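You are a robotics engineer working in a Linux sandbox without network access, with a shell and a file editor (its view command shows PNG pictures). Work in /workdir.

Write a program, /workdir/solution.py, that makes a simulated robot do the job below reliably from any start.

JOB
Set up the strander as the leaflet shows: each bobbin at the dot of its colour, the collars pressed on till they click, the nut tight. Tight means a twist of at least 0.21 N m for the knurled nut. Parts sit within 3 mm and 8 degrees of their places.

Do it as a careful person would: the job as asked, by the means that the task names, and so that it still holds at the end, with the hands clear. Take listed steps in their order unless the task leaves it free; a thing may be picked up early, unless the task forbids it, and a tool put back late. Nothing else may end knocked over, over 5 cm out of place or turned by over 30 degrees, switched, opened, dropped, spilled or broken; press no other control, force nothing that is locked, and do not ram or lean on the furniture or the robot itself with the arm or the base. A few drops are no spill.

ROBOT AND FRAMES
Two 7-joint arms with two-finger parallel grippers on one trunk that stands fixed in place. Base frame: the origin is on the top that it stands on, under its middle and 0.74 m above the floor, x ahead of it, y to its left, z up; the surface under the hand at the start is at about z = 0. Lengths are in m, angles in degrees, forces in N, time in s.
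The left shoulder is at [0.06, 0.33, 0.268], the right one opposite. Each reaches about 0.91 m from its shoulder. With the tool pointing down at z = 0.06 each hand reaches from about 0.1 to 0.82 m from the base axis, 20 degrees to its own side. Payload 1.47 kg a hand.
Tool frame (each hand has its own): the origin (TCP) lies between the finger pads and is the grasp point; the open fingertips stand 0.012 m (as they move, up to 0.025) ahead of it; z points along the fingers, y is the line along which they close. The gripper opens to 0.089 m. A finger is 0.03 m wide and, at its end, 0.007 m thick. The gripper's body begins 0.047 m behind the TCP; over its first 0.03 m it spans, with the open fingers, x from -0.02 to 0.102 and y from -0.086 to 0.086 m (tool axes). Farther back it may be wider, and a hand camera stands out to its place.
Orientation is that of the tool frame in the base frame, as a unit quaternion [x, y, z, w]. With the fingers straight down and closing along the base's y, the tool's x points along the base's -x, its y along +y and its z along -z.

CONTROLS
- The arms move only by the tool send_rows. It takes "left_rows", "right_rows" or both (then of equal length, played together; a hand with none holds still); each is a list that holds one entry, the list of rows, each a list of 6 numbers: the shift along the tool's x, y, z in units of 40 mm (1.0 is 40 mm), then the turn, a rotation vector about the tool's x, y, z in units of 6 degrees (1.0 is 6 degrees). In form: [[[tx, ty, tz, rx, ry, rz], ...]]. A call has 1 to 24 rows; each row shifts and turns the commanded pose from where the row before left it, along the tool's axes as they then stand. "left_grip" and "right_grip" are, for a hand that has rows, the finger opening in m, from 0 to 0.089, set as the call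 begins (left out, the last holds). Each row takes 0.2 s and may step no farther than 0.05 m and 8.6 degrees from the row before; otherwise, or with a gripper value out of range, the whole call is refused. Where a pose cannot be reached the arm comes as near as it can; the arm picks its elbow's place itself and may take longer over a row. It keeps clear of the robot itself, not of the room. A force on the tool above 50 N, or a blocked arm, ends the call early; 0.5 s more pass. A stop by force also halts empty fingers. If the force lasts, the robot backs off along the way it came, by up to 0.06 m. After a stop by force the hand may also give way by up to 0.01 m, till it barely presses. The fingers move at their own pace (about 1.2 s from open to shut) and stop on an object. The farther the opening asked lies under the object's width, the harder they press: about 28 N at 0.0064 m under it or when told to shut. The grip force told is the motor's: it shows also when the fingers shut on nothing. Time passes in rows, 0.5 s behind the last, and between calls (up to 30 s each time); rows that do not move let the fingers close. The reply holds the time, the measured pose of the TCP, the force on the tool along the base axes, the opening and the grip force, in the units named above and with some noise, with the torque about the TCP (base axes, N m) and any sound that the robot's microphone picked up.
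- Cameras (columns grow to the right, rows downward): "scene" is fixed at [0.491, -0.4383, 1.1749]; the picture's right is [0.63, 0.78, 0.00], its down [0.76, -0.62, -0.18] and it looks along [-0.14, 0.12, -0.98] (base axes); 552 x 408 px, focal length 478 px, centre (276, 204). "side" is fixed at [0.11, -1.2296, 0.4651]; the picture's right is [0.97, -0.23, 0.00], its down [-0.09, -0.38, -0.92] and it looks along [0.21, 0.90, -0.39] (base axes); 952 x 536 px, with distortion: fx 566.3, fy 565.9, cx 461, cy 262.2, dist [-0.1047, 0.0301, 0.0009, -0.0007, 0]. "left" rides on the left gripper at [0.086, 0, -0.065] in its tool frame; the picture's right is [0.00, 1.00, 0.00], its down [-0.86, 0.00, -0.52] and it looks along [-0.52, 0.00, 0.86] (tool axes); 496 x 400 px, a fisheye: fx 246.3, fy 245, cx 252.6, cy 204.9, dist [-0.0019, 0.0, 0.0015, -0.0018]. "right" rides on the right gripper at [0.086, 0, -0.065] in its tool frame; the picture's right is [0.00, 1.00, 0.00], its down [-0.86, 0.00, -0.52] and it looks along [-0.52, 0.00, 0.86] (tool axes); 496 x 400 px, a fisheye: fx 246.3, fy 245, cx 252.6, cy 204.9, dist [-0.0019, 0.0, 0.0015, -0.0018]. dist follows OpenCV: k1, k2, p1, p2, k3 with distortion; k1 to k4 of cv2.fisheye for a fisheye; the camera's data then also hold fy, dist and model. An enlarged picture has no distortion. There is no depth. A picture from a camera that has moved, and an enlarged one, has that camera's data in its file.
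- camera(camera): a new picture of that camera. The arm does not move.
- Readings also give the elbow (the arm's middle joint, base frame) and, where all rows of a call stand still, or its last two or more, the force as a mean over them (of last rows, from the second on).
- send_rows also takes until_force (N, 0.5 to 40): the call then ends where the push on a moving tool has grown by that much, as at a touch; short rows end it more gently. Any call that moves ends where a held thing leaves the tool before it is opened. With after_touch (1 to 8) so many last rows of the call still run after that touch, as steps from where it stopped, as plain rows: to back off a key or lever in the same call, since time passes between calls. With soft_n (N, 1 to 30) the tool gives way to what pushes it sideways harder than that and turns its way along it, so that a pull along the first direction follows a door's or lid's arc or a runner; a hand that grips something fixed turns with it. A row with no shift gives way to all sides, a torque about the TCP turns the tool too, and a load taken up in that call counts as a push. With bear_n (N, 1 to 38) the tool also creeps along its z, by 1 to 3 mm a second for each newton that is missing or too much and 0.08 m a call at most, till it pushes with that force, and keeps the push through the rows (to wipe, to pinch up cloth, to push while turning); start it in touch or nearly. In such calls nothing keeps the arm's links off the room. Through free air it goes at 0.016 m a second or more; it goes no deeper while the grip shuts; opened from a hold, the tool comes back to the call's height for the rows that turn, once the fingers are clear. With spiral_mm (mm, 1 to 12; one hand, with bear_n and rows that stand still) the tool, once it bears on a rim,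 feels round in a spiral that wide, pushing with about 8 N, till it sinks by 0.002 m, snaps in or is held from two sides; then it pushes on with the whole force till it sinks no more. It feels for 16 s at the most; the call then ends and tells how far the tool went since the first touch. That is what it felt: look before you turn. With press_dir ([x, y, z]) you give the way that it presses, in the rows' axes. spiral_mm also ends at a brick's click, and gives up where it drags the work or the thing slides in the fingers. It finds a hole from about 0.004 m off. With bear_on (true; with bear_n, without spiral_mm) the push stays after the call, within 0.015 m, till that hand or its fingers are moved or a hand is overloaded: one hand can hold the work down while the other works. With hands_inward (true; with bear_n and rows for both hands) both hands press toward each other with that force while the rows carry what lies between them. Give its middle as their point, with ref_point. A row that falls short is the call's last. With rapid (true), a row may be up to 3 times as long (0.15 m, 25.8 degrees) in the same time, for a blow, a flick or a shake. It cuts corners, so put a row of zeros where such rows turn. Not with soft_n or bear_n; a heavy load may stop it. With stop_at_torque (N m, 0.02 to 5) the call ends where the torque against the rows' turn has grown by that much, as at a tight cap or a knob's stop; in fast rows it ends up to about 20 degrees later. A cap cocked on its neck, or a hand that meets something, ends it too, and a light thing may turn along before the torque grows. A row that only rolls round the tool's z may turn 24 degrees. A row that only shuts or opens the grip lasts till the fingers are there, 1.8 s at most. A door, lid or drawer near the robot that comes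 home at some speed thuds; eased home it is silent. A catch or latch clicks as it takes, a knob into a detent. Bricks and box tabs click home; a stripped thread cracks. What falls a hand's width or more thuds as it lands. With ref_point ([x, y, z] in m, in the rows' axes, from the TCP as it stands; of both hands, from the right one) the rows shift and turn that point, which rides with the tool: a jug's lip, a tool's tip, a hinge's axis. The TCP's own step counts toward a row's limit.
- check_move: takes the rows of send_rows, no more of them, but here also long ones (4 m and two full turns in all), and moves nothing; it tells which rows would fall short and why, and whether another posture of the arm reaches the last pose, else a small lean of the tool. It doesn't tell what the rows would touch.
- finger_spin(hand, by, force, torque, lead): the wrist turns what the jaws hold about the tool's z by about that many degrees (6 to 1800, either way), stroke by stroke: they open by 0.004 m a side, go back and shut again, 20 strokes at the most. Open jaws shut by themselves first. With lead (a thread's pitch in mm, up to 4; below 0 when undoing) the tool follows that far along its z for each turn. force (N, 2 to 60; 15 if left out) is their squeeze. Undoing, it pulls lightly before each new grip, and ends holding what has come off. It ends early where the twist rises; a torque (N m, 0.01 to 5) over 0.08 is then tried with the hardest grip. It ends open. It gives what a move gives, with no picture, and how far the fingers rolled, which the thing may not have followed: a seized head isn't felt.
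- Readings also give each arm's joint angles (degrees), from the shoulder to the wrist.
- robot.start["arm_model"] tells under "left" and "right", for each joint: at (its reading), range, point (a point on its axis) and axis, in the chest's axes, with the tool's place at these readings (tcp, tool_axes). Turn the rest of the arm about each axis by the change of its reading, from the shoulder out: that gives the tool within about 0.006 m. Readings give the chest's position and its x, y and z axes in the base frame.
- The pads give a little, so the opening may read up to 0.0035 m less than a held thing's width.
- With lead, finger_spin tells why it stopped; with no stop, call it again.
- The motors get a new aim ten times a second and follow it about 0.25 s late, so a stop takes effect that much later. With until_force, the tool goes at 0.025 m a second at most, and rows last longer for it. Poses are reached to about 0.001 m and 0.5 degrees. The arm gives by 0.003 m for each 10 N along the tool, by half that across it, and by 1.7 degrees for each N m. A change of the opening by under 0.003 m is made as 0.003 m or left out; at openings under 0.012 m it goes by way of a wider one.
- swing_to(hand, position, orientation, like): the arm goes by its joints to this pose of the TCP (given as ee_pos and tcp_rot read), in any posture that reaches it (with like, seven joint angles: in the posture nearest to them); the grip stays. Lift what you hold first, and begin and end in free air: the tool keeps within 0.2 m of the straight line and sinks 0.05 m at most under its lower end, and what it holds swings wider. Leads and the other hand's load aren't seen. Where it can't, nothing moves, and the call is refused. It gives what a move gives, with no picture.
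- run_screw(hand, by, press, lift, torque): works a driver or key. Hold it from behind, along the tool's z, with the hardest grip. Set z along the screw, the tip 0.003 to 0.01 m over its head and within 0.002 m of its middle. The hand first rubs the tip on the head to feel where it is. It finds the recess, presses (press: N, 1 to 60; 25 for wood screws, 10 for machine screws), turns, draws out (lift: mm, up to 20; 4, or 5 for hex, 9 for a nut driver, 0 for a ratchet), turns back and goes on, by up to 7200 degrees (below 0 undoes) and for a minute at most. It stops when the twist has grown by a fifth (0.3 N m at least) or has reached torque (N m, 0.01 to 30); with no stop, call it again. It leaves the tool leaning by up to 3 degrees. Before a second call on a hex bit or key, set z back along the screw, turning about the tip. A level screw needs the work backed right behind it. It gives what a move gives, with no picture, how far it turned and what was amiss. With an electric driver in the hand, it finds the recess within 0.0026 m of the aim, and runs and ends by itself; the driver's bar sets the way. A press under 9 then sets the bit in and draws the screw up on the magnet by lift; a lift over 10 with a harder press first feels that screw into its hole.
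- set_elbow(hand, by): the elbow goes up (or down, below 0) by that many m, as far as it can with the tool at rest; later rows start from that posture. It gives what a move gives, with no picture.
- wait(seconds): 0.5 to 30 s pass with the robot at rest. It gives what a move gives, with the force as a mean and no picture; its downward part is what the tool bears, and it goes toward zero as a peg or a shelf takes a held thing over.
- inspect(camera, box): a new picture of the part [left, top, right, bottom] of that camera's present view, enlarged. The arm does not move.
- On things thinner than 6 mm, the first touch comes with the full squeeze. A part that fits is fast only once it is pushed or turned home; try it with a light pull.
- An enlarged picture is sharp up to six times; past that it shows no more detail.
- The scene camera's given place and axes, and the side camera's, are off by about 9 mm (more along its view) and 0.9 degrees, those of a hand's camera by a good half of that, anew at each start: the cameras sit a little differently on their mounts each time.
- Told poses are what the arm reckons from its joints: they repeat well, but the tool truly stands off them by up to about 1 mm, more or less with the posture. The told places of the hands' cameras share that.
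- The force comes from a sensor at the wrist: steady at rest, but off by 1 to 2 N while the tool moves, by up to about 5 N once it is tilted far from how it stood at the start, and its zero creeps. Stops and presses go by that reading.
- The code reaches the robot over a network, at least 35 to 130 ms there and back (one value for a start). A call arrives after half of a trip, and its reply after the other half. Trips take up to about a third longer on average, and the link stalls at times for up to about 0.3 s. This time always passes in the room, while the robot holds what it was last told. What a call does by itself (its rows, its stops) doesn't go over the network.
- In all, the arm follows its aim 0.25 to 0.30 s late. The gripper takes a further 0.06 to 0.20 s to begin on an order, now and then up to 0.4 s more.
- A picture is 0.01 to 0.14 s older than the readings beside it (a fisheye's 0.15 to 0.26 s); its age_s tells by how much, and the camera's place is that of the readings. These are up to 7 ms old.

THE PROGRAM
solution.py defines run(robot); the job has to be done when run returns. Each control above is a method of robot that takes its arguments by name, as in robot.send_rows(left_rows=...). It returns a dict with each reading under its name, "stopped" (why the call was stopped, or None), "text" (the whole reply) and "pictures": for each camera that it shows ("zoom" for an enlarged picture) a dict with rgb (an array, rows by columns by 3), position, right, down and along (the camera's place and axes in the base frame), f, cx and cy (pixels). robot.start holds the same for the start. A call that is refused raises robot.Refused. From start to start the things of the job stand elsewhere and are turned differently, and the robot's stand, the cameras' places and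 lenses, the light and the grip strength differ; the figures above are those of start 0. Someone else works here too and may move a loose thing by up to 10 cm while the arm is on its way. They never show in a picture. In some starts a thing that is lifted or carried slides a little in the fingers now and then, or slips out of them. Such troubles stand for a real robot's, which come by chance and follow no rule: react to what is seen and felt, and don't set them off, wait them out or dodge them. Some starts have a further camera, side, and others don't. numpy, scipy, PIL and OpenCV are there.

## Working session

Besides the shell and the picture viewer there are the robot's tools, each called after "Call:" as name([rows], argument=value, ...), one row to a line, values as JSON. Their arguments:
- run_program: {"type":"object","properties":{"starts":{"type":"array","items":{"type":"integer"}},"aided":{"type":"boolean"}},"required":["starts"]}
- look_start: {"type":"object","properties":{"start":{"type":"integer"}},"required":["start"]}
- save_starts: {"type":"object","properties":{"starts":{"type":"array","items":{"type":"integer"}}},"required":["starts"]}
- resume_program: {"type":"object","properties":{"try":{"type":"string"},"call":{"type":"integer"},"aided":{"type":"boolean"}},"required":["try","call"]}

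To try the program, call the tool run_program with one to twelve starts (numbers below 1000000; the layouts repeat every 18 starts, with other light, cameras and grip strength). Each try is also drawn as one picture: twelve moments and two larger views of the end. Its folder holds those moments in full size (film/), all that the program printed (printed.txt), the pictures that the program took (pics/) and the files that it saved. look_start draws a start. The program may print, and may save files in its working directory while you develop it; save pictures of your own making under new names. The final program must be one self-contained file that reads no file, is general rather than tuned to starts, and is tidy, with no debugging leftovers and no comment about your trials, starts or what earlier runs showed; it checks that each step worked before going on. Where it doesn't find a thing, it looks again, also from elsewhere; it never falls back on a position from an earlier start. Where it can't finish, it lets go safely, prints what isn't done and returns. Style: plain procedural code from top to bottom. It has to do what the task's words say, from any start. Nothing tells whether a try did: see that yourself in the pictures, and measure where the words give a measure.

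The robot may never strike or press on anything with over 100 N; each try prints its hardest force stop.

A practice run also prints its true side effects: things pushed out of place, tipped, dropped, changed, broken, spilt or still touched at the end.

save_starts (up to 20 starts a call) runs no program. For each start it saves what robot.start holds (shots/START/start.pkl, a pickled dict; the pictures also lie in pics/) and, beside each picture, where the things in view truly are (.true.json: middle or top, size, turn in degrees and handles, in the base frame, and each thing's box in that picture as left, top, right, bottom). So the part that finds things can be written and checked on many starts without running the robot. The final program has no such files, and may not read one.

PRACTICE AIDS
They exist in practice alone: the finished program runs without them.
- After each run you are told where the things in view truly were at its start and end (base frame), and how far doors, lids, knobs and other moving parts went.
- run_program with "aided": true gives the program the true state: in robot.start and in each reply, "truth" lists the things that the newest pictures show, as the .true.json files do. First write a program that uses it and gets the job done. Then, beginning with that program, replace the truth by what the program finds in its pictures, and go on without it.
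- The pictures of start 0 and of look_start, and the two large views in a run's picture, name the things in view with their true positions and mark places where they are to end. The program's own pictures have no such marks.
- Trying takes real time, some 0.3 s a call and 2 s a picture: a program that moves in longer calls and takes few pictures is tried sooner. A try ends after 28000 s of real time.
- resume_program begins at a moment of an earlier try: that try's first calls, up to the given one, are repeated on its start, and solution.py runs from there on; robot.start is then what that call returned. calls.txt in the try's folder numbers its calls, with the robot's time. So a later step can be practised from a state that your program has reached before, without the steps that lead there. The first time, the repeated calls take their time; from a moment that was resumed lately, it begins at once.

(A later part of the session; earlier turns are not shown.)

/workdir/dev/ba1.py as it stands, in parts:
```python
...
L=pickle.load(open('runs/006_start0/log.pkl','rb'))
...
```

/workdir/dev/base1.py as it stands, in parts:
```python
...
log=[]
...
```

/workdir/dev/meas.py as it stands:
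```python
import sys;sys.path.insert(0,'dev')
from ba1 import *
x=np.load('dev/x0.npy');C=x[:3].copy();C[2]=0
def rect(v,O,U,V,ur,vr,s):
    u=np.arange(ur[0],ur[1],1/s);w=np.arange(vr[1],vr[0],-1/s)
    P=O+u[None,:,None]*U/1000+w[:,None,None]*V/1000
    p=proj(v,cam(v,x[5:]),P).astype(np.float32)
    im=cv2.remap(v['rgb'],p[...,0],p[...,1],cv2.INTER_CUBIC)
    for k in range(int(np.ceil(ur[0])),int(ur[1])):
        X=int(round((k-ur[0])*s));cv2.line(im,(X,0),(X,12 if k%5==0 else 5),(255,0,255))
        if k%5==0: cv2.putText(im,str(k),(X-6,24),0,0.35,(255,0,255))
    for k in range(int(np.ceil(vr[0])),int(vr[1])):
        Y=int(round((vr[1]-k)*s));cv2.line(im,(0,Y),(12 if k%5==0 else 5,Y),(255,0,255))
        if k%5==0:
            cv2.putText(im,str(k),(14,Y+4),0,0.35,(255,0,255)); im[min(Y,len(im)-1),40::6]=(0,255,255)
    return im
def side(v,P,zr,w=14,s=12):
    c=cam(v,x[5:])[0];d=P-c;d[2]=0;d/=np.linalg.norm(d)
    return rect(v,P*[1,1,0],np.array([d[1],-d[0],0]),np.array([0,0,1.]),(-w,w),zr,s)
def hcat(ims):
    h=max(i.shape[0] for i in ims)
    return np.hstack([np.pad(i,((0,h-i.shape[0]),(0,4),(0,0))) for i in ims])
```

View /workdir/pics/m.png

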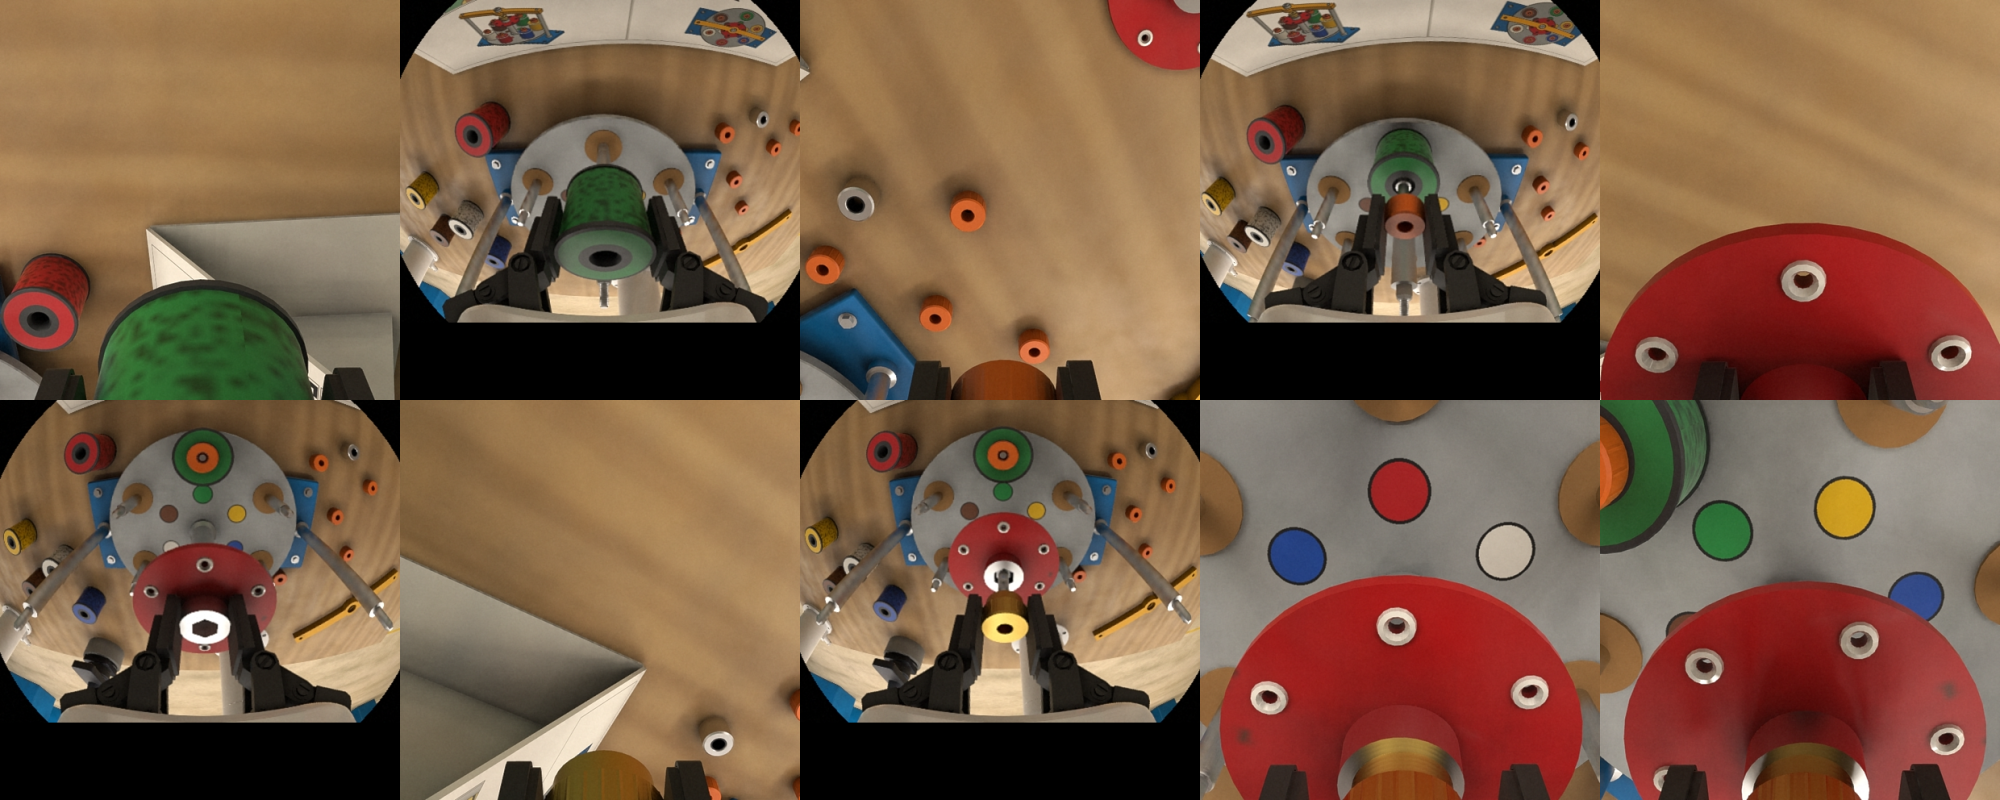

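Call:
save_starts(starts=[19,20,21,22,23,24,25,26,27,28,29,30,31,32,34,35,36,37,38,39])

```text
shots/19: start.pkl, pics/000_scene.true.json, pics/000_right.true.json, pics/000_left.true.json, pics/000_side.true.json
shots/20: start.pkl, pics/000_scene.true.json, pics/000_right.true.json, pics/000_left.true.json, pics/000_side.true.json
shots/21: start.pkl, pics/000_scene.true.json, pics/000_right.true.json, pics/000_left.true.json, pics/000_side.true.json
shots/22: start.pkl, pics/000_scene.true.json, pics/000_right.true.json, pics/000_left.true.json, pics/000_side.true.json
shots/23: start.pkl, pics/000_scene.true.json, pics/000_right.true.json, pics/000_left.true.json, pics/000_side.true.json
shots/24: start.pkl, pics/000_scene.true.json, pics/000_right.true.json, pics/000_left.true.json, pics/000_side.true.json
shots/25: start.pkl, pics/000_scene.true.json, pics/000_right.true.json, pics/000_left.true.json, pics/000_side.true.json
shots/26: start.pkl, pics/000_scene.true.json, pics/000_right.true.json, pics/000_left.true.json, pics/000_side.true.json
shots/27: start.pkl, pics/000_scene.true.json, pics/000_right.true.json, pics/000_left.true.json, pics/000_side.true.json
shots/28: start.pkl, pics/000_scene.true.json, pics/000_right.true.json, pics/000_left.true.json, pics/000_side.true.json
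shots/29: start.pkl, pics/000_scene.true.json, pics/000_right.true.json, pics/000_left.true.json, pics/000_side.true.json
shots/30: start.pkl, pics/000_scene.true.json, pics/000_right.true.json, pics/000_left.true.json, pics/000_side.true.json
shots/31: start.pkl, pics/000_scene.true.json, pics/000_right.true.json, pics/000_left.true.json, pics/000_side.true.json
shots/32: start.pkl, pics/000_scene.true.json, pics/000_right.true.json, pics/000_left.true.json, pics/000_side.true.json
shots/34: start.pkl, pics/000_scene.true.json, pics/000_right.true.json, pics/000_left.true.json, pics/000_side.true.json
shots/35: start.pkl, pics/000_scene.true.json, pics/000_right.true.json, pics/000_left.true.json, pics/000_side.true.json
shots/36: start.pkl, pics/000_scene.true.json, pics/000_right.true.json, pics/000_left.true.json, pics/000_side.true.json
shots/37: start.pkl, pics/000_scene.true.json, pics/000_right.true.json, pics/000_left.true.json, pics/000_side.true.json
shots/38: start.pkl, pics/000_scene.true.json, pics/000_right.true.json, pics/000_left.true.json, pics/000_side.true.json
shots/39: start.pkl, pics/000_scene.true.json, pics/000_right.true.json, pics/000_left.true.json, pics/000_side.true.json
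```

```bash
cd /workdir; cat > dev/col.py <<'E'
import json,pickle,glob,numpy as np,cv2
from scipy.ndimage import map_coordinates
def proj(pic,P):
    A=np.array([pic['right'],pic['down'],pic['along']]);v=(np.array(P)-pic['position'])@A.T
    if pic.get('model')=='fisheye':
        r=np.hypot(v[...,0],v[...,1]);th=np.arctan2(r,v[...,2]);k=pic['dist']
        d=th*(1+k[0]*th**2+k[1]*th**4+k[2]*th**6+k[3]*th**8)/r
    else: d=1/v[...,2]
    return np.stack([pic['cx']+pic['f']*d*v[...,0],pic['cy']+pic.get('fy',pic['f'])*d*v[...,1]],-1)
def rect(pic,c,z,w,s):
    a=np.arange(-w,w+s/2,s);P=np.stack([*np.meshgrid(c[0]+a,c[1]+a),np.full((len(a),len(a)),z)],-1)
    p=proj(pic,P).astype(np.float32)
    return cv2.remap(pic['rgb'],p[...,0],p[...,1],cv2.INTER_LINEAR),p
ring={'bobbin':(.013,.022,.010),'collar':(.006,.010,.004),'die':(.007,.0105,.005),'nut':(.006,.012,.004),'plate':(.02,.03,.006)}
out={}
for d in sorted(glob.glob('shots/*')):
    s=pickle.load(open(d+'/start.pkl','rb'))
    for cam in ('left','right'):
        pic=s['pictures'][cam];T=json.load(open(f'{d}/pics/000_{cam}.true.json'))['things']
        im,p=rect(pic,pic['position'][:2]+[.1,0],0,.2,.004)
        px=im.reshape(-1,3).astype(float);px=px[(px[:,0]>1.15*px[:,1])&(px[:,1]>1.15*px[:,2])&(px[:,0]>40)]
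        wood=np.median(px,0);out.setdefault('rawwood',[]).append(wood)
        for t in T:
            k=t['name'].split()[-1]
            if np.hypot(*(np.array(t['centre'][:2])-pic['position'][:2]))>0.3:continue
            if k=='bridge':
                im,p=rect(pic,np.array(t['centre'][:2])+0.06*np.array([np.cos(np.radians(t['yaw'])),np.sin(np.radians(t['yaw']))]),.015,.004,.001)
                if im.min()>0: out.setdefault(k,[]).append(np.median(im.reshape(-1,3),0)/wood)
                continue
            r0,r1,rh=ring[k];z=t['foot_top_z'][1] if k!='plate' else .005
            im,p=rect(pic,t['centre'],z,.05,.001)
            if p[...,1].max()>255 or p.min()<0 or p[...,0].max()>495:continue
            a=np.arange(-50,51)*.001;R=np.hypot(*np.meshgrid(a,a))
            g=cv2.filter2D(im.max(2).astype(np.float32),-1,((R<rh)/(R<rh).sum()-((R>rh*1.3)&(R<rh*2))/((R>rh*1.3)&(R<rh*2)).sum()).astype(np.float32))
            g[R>.009]=1e9;j,i=np.unravel_index(g.argmin(),g.shape)
            R=np.hypot(*np.meshgrid(a-a[i],a-a[j]))
            n=t['name'].split()[0] if k=='bobbin' else k
            out.setdefault(n,[]).append(np.median(im[(R>r0)&(R<r1)],0)/wood)
            out.setdefault(k+'_hole',[]).append(np.median(im[R<rh*.6],0)/wood)
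            if k=='plate': out.setdefault('hub',[]).append(np.median(im[(R>.009)&(R<.013)],0)/wood)
W=np.array([160,120,75.])
for k,v in out.items():
    v=np.array(v)*(1 if k=='rawwood' else W)
    c=v/v.sum(1,keepdims=True)
    print(f'{k:12s}',len(v),'med',np.median(v,0).round(),'sum',np.percentile(v.sum(1),[0,5,95,100]).round(),'r',np.percentile(c[:,0],[0,5,95,100]).round(2),'b',np.percentile(c[:,2],[0,5,95,100]).round(2))
E
python3 dev/col.py
```

```text
rawwood      84 med [121.  93.  63.] sum [190. 224. 347. 407.] r [0.41 0.42 0.46 0.47] b [0.2  0.21 0.24 0.25]
red          36 med [187.  54.  51.] sum [268. 275. 306. 316.] r [0.63 0.63 0.65 0.65] b [0.17 0.17 0.18 0.18]
bobbin_hole  170 med [17. 16. 14.] sum [ 11.  26.  82. 169.] r [0.26 0.32 0.4  0.45] b [0.21 0.26 0.34 0.39]
yellow       34 med [238. 181.  44.] sum [387. 434. 498. 511.] r [0.49 0.5  0.52 0.53] b [0.08 0.08 0.11 0.14]
green        25 med [ 65. 138.  71.] sum [237. 256. 300. 308.] r [0.22 0.23 0.25 0.27] b [0.26 0.26 0.27 0.27]
white        39 med [244. 229. 200.] sum [544. 643. 712. 737.] r [0.36 0.36 0.37 0.37] b [0.29 0.29 0.3  0.3 ]
bridge       37 med [220. 152.  41.] sum [361. 373. 469. 485.] r [0.49 0.51 0.55 0.55] b [0.07 0.07 0.13 0.16]
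die          22 med [145. 131. 113.] sum [327. 356. 468. 487.] r [0.36 0.37 0.39 0.39] b [0.27 0.28 0.3  0.3 ]
die_hole     22 med [13. 10.  8.] sum [  0.   5. 118. 200.] r [nan nan nan nan] b [nan nan nan nan]
collar       220 med [214. 102.  43.] sum [202. 310. 406. 491.] r [0.33 0.53 0.61 0.61] b [0.11 0.11 0.18 0.31]
collar_hole  220 med [96. 25.  1.] sum [ 23.  59. 229. 485.] r [0.35 0.61 0.94 1.  ] b [0.   0.   0.1  0.31]
blue         20 med [ 64.  87. 151.] sum [282. 285. 328. 330.] r [0.2  0.2  0.24 0.25] b [0.46 0.47 0.52 0.52]
brown        16 med [120.  77.  56.] sum [219. 219. 282. 283.] r [0.44 0.45 0.48 0.48] b [0.21 0.22 0.24 0.24]
plate        31 med [155.  32.  29.] sum [187. 193. 241. 253.] r [0.64 0.67 0.74 0.74] b [0.12 0.13 0.15 0.17]
plate_hole   31 med [38. 18. 12.] sum [ 14.  21. 168. 187.] r [0.38 0.42 0.72 0.74] b [0.07 0.09 0.26 0.29]
hub          31 med [146. 127. 114.] sum [211. 220. 443. 511.] r [0.36 0.37 0.58 0.71] b [0.14 0.2  0.31 0.31]
nut          16 med [145. 108.  44.] sum [264. 281. 311. 312.] r [0.48 0.48 0.49 0.49] b [0.14 0.14 0.15 0.15]
nut_hole     16 med [73. 46.  7.] sum [ 59.  82. 197. 204.] r [0.51 0.52 0.64 0.64] b [0.02 0.02 0.11 0.13]/workdir/dev/col.py:44: RuntimeWarning: invalid value encountered in divide
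  c=v/v.sum(1,keepdims=True)
```

```bash
cd /workdir; cat > dev/lay.py <<'E'
import json,pickle,glob,numpy as np,cv2
exec(open('dev/col.py').read().split('ring=')[0])
out=[];res={}
for i in range(18):
    best=None
    for j in (i,i+18,i+36):
        try:s=pickle.load(open(f'shots/{j}/start.pkl','rb'))
        except: continue
        pic=s['pictures']['scene']
        im,p=rect(pic,[.4,0],.025,.6,.004);f=im.astype(np.float32)+5
        c=f/f.sum(2,keepdims=True)
        blue=((c[...,2]>.42)&(c[...,0]<.2)).astype(np.float32);grey=((abs(c[...,0]-c[...,2])<.07)&(f.sum(2)>200)&(f.sum(2)<560)&(abs(c[...,1]-.333)<.02)).astype(np.float32)
        a=np.arange(-45,46)*.004;X,Y=np.meshgrid(a,a);R=np.hypot(X,Y)
        d=cv2.filter2D(grey,-1,((R<.118)/(R<.118).sum()).astype(np.float32))
        for yaw in range(-20,160,2):
            u=X*np.cos(np.radians(yaw))+Y*np.sin(np.radians(yaw));v=-X*np.sin(np.radians(yaw))+Y*np.cos(np.radians(yaw))
            m=(abs(u)<.07)&(abs(v)<.16)&(R>.125)
            sc=d*cv2.filter2D(blue,-1,(m/m.sum()).astype(np.float32))
            k=np.unravel_index(sc.argmax(),sc.shape)
            if best is None or sc[k]>best[0]:best=(sc[k],j,-.2+k[1]*.004,-.6+k[0]*.004,yaw,pic)
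    sc,j,x,y,yaw,pic=best
    if i==15: yaw-=180
    print(i,j,round(float(sc),2),round(x,3),round(y,3),yaw);res[i]=(x,y,yaw)
    a=np.arange(-.45,.5,.003);b=np.arange(.8,-.8,-.003);t=np.radians(yaw)
    V,U=np.meshgrid(b,a[::-1]);P=np.stack([x+U*np.cos(t)-V*np.sin(t),y+U*np.sin(t)+V*np.cos(t),0*U],-1)
    p=proj(pic,P).astype(np.float32);im=cv2.remap(pic['rgb'],p[...,0],p[...,1],cv2.INTER_LINEAR)
    im[(abs(U-np.round(U,1))<.0015)&(np.arange(len(b))%4==0)]=(255,0,255);im[(abs(V-np.round(V,1))<.0015)&(np.arange(len(a))[:,None]%4==0)]=(255,0,255)
    out.append(im[:260,120:430])
cv2.imwrite('pics/m.png',np.vstack([np.hstack(out[k:k+6]) for k in (0,6,12)])[...,::-1])
pickle.dump(res,open('dev/str.pkl','wb'))
E
python3 dev/lay.py && echo ok
```

```text
0 0 0.44 0.296 -0.256 0
1 1 0.53 0.328 -0.216 0
2 2 0.41 0.312 -0.04 0
3 39 0.48 0.34 0.232 0
4 22 0.45 0.304 0.056 0
5 5 0.48 0.332 0.044 0
6 24 0.45 0.3 0.236 0
7 7 0.4 0.316 0.044 0
8 8 0.44 0.336 0.092 0
9 9 0.44 0.308 0.268 0
10 28 0.3 0.32 0.004 0
11 11 0.47 0.324 -0.24 0
12 30 0.48 0.324 -0.268 0
13 13 0.54 0.328 -0.244 0
14 32 0.47 0.312 0.1 0
15 51 0.55 0.548 -0.012 -90
16 16 0.23 0.316 0.272 0
17 17 0.49 0.304 -0.028 0
ok
```

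View /workdir/pics/m.png

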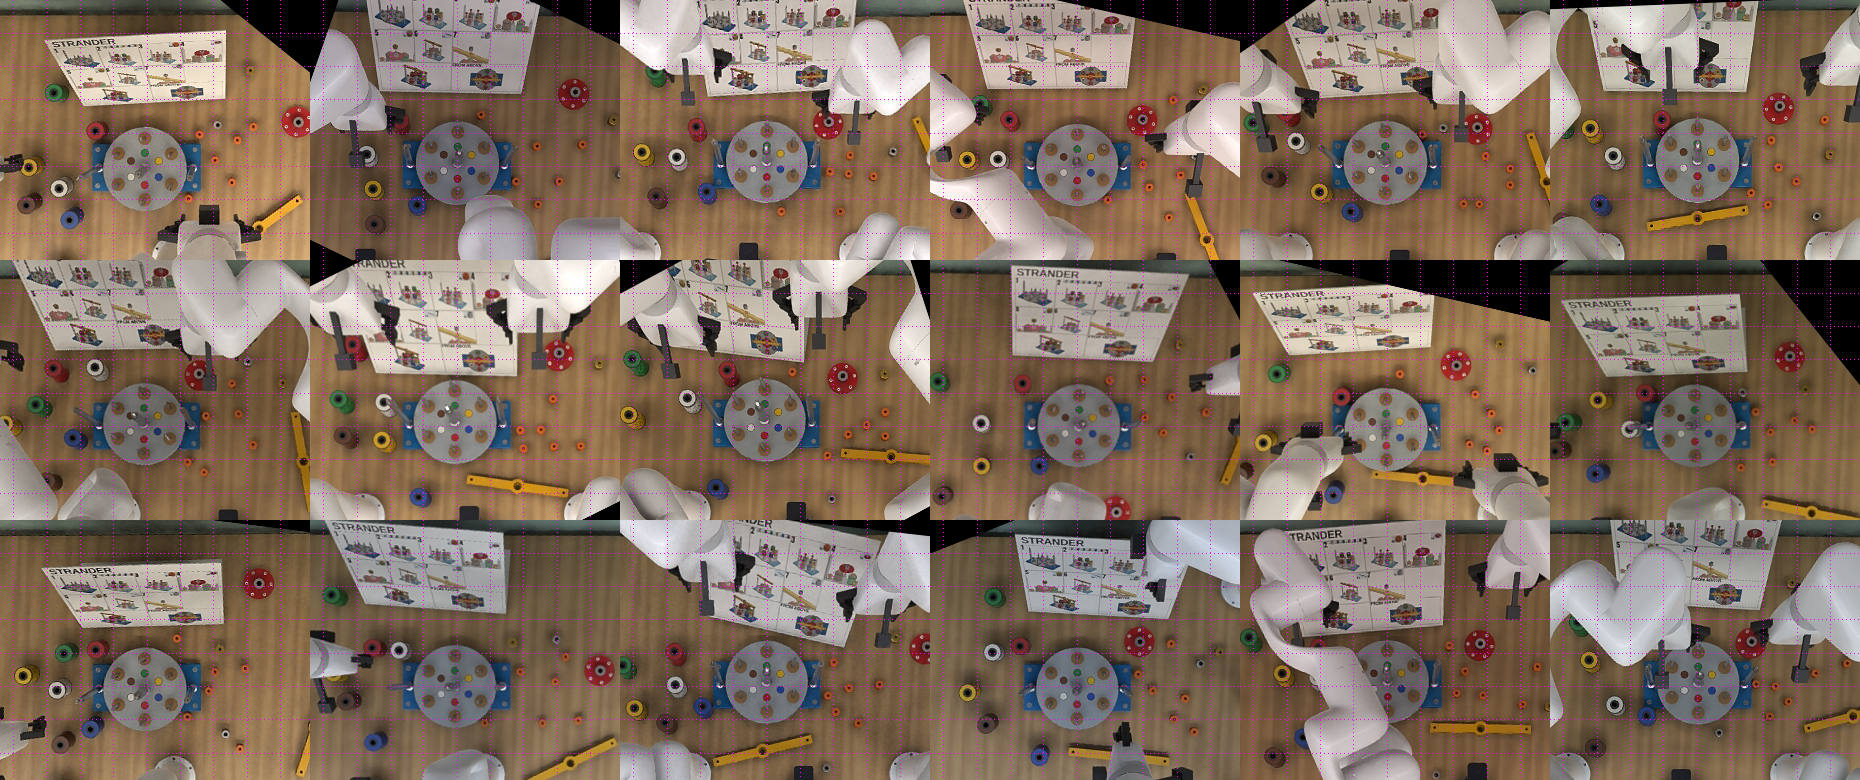

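```bash
cd /workdir; cat > dev/m5.py <<'E'
from meas import *
import json
def ray(j,uv):
    A=np.array([j['right'],j['down'],j['along']]);d=np.array([(uv[0]-j['cx'])/j['f'],(uv[1]-j['cy'])/j['f'],1])@A
    return np.array(j['position']),d/np.linalg.norm(d)
a=json.load(open('runs/001_start0/pics/002_zoom.json'));b=json.load(open('runs/001_start0/pics/001_zoom.json'))
Ps=[]
for n,u,v in (('TL',(406,31),(483,88)),('TR',(703,127),(168,390)),('BL',(244,311),(311,29)),('BR',(459,513),(67,254))):
    M=0;r=0
    for o,d in (ray(a,u),ray(b,v)):
        N=np.eye(3)-np.outer(d,d);M=M+N;r=r+N@o
    Ps.append(np.linalg.solve(M,r));print(n,Ps[-1].round(3))
print([np.linalg.norm(Ps[i]-Ps[j]).round(3) for i,j in ((0,1),(2,3),(0,2),(1,3))])
o,d=ray(a,(689,481));print('foot',o+d*(Ps[3][2]-o[2])/d[2])
# base plate, bridge, bobbin
X=np.array([1.,0,0]);Y=np.array([0,1.,0])
def prof(v,P0,P1,n=600,thr=2.):
    t=np.linspace(0,1,n);P=np.array(P0)+t[:,None]*(np.array(P1)-P0);p=proj(v,cam(v,x[5:]),P)
    pr=np.stack([map_coordinates(v['rgb'][...,k].astype(float),[p[:,1],p[:,0]],order=3) for k in range(3)],-1)
    g=np.linalg.norm(np.gradient(gaussian_filter(pr,(2,0)),axis=0),axis=1);Ln=np.linalg.norm(np.array(P1)-P0)*1000
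    return [(round(float(t[i]*Ln),1),int(g[i])) for i in range(1,n-1) if g[i]>g[i-1] and g[i]>=g[i+1] and g[i]>thr]
for vi in (0,4,5,9):
    print('base x',prof(L[vi],C+[-.1,-.125,.012],C+[.1,-.125,.012]));print('base y',prof(L[vi],C+[.035,-.2,.012],C+[.035,-.1,.012],300),prof(L[vi],C+[.035,.2,.012],C+[.035,.1,.012],300))
v=[v for v in L if v['tag']=='bridge'];c=np.array([.1476,-.5815,.015]);t=np.radians(-54);U=np.array([np.cos(t),np.sin(t),0]);V=np.array([-U[1],U[0],0])
for s in(-.035,.035):print('bar',prof(v[0],c+s*U-.03*V,c+s*U+.03*V))
G=pickle.load(open('runs/009_start0/log.pkl','rb'))
for P,z in (([.435,-.111],.05),):
    v=G[0]
    r=np.arange(0,30,0.05);an=np.linspace(0,2*np.pi,90,endpoint=False)
    def pol(c):
        Q=np.array(c)+r[None,:,None]/1000*np.c_[np.cos(an),np.sin(an)][:,None]
        Q=np.concatenate([Q,np.full(Q.shape[:2]+(1,),z)],-1);p=proj(v,cam(v,x[5:]),Q)
        return np.stack([map_coordinates(v['rgb'][...,k].astype(float),[p[...,1],p[...,0]],order=1) for k in range(3)],-1)
    from scipy.optimize import minimize
    o=minimize(lambda d:pol(np.array(P)+d/1000)[:,200:500].var(0).sum(),[0,0],method='Nelder-Mead',options=dict(initial_simplex=[[0,0],[1,0],[0,1]],xatol=.01,fatol=1e9))
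    pr=np.median(pol(np.array(P)+o.x/1000),0);g=np.linalg.norm(np.gradient(gaussian_filter(pr,(1,0)),axis=0),axis=1)
    print(o.x,[(round(float(r[i]),2),round(float(g[i]),1)) for i in range(1,len(r)-1) if g[i]>g[i-1] and g[i]>=g[i+1] and g[i]>.8])
E
python3 dev/m5.py
```

```text
TL [ 0.634 -0.063  0.274]
TR [ 0.655 -0.482  0.275]
BL [ 0.482 -0.074  0.018]
BR [ 0.505 -0.49   0.019]
[np.float64(0.42), np.float64(0.417), np.float64(0.298), np.float64(0.297)]
foot [ 0.6895489  -0.48556112  0.01885948]
base x [(5.3, 27), (14.0, 35), (21.0, 20), (25.0, 2), (30.4, 17), (33.1, 3), (67.8, 2), (70.8, 10), (72.5, 10), (76.5, 3), (128.5, 2), (132.2, 16), (138.9, 2), (168.9, 11), (172.6, 4), (175.6, 8), (178.0, 2)]
base y [(9.7, 24), (38.1, 2), (41.1, 13), (70.6, 2), (75.6, 24), (98.7, 2)] [(9.4, 36), (37.5, 3), (41.5, 12), (75.9, 22)]
base x [(5.3, 28), (10.4, 4), (14.0, 37), (21.0, 21), (26.4, 2), (30.7, 19), (33.1, 5), (75.1, 3), (77.1, 2), (82.1, 7), (83.8, 7), (106.8, 3), (110.5, 7), (113.9, 7), (117.5, 4), (126.9, 2), (169.6, 10), (171.6, 3), (173.3, 3), (176.3, 7)]
base y [(1.7, 2), (8.4, 3), (12.4, 2), (41.1, 12), (78.9, 21)] [(36.5, 2), (41.1, 9), (78.6, 22), (98.7, 2)]
base x [(5.3, 29), (14.4, 34), (21.0, 20), (25.7, 2), (31.1, 18), (33.4, 5), (70.1, 3), (72.8, 21), (76.1, 3), (123.9, 3), (127.2, 17), (130.2, 4), (169.6, 14), (171.6, 5), (177.0, 8)]
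base y [(53.5, 31), (77.3, 25), (99.0, 2)] [(39.5, 29), (76.3, 23)]
base x [(5.0, 28), (13.7, 31), (21.0, 18), (30.7, 15), (33.1, 5), (63.1, 3), (69.4, 13), (73.8, 2), (123.9, 2), (130.9, 13), (135.6, 2), (136.9, 2), (169.3, 15), (171.3, 5), (176.3, 8)]
base y [(29.1, 32), (36.8, 2), (41.5, 14), (69.2, 2), (71.2, 2), (75.9, 28), (96.7, 2)] [(27.1, 40), (34.4, 2), (37.5, 3), (41.1, 13), (76.3, 27), (98.0, 2)]
bar [(18.2, 15), (42.2, 32)]
bar [(18.0, 17), (42.1, 31), (52.6, 2)]
[0.56129432 0.71551723] [(4.45, 0.8), (7.8, 3.8), (13.35, 4.1), (22.75, 2.0), (23.35, 4.0), (25.45, 1.9), (25.6, 1.9), (25.85, 1.5), (26.3, 1.1), (26.5, 1.1), (26.7, 1.0), (27.3, 1.4), (27.6, 1.5), (27.95, 1.7), (28.25, 1.3)]
```

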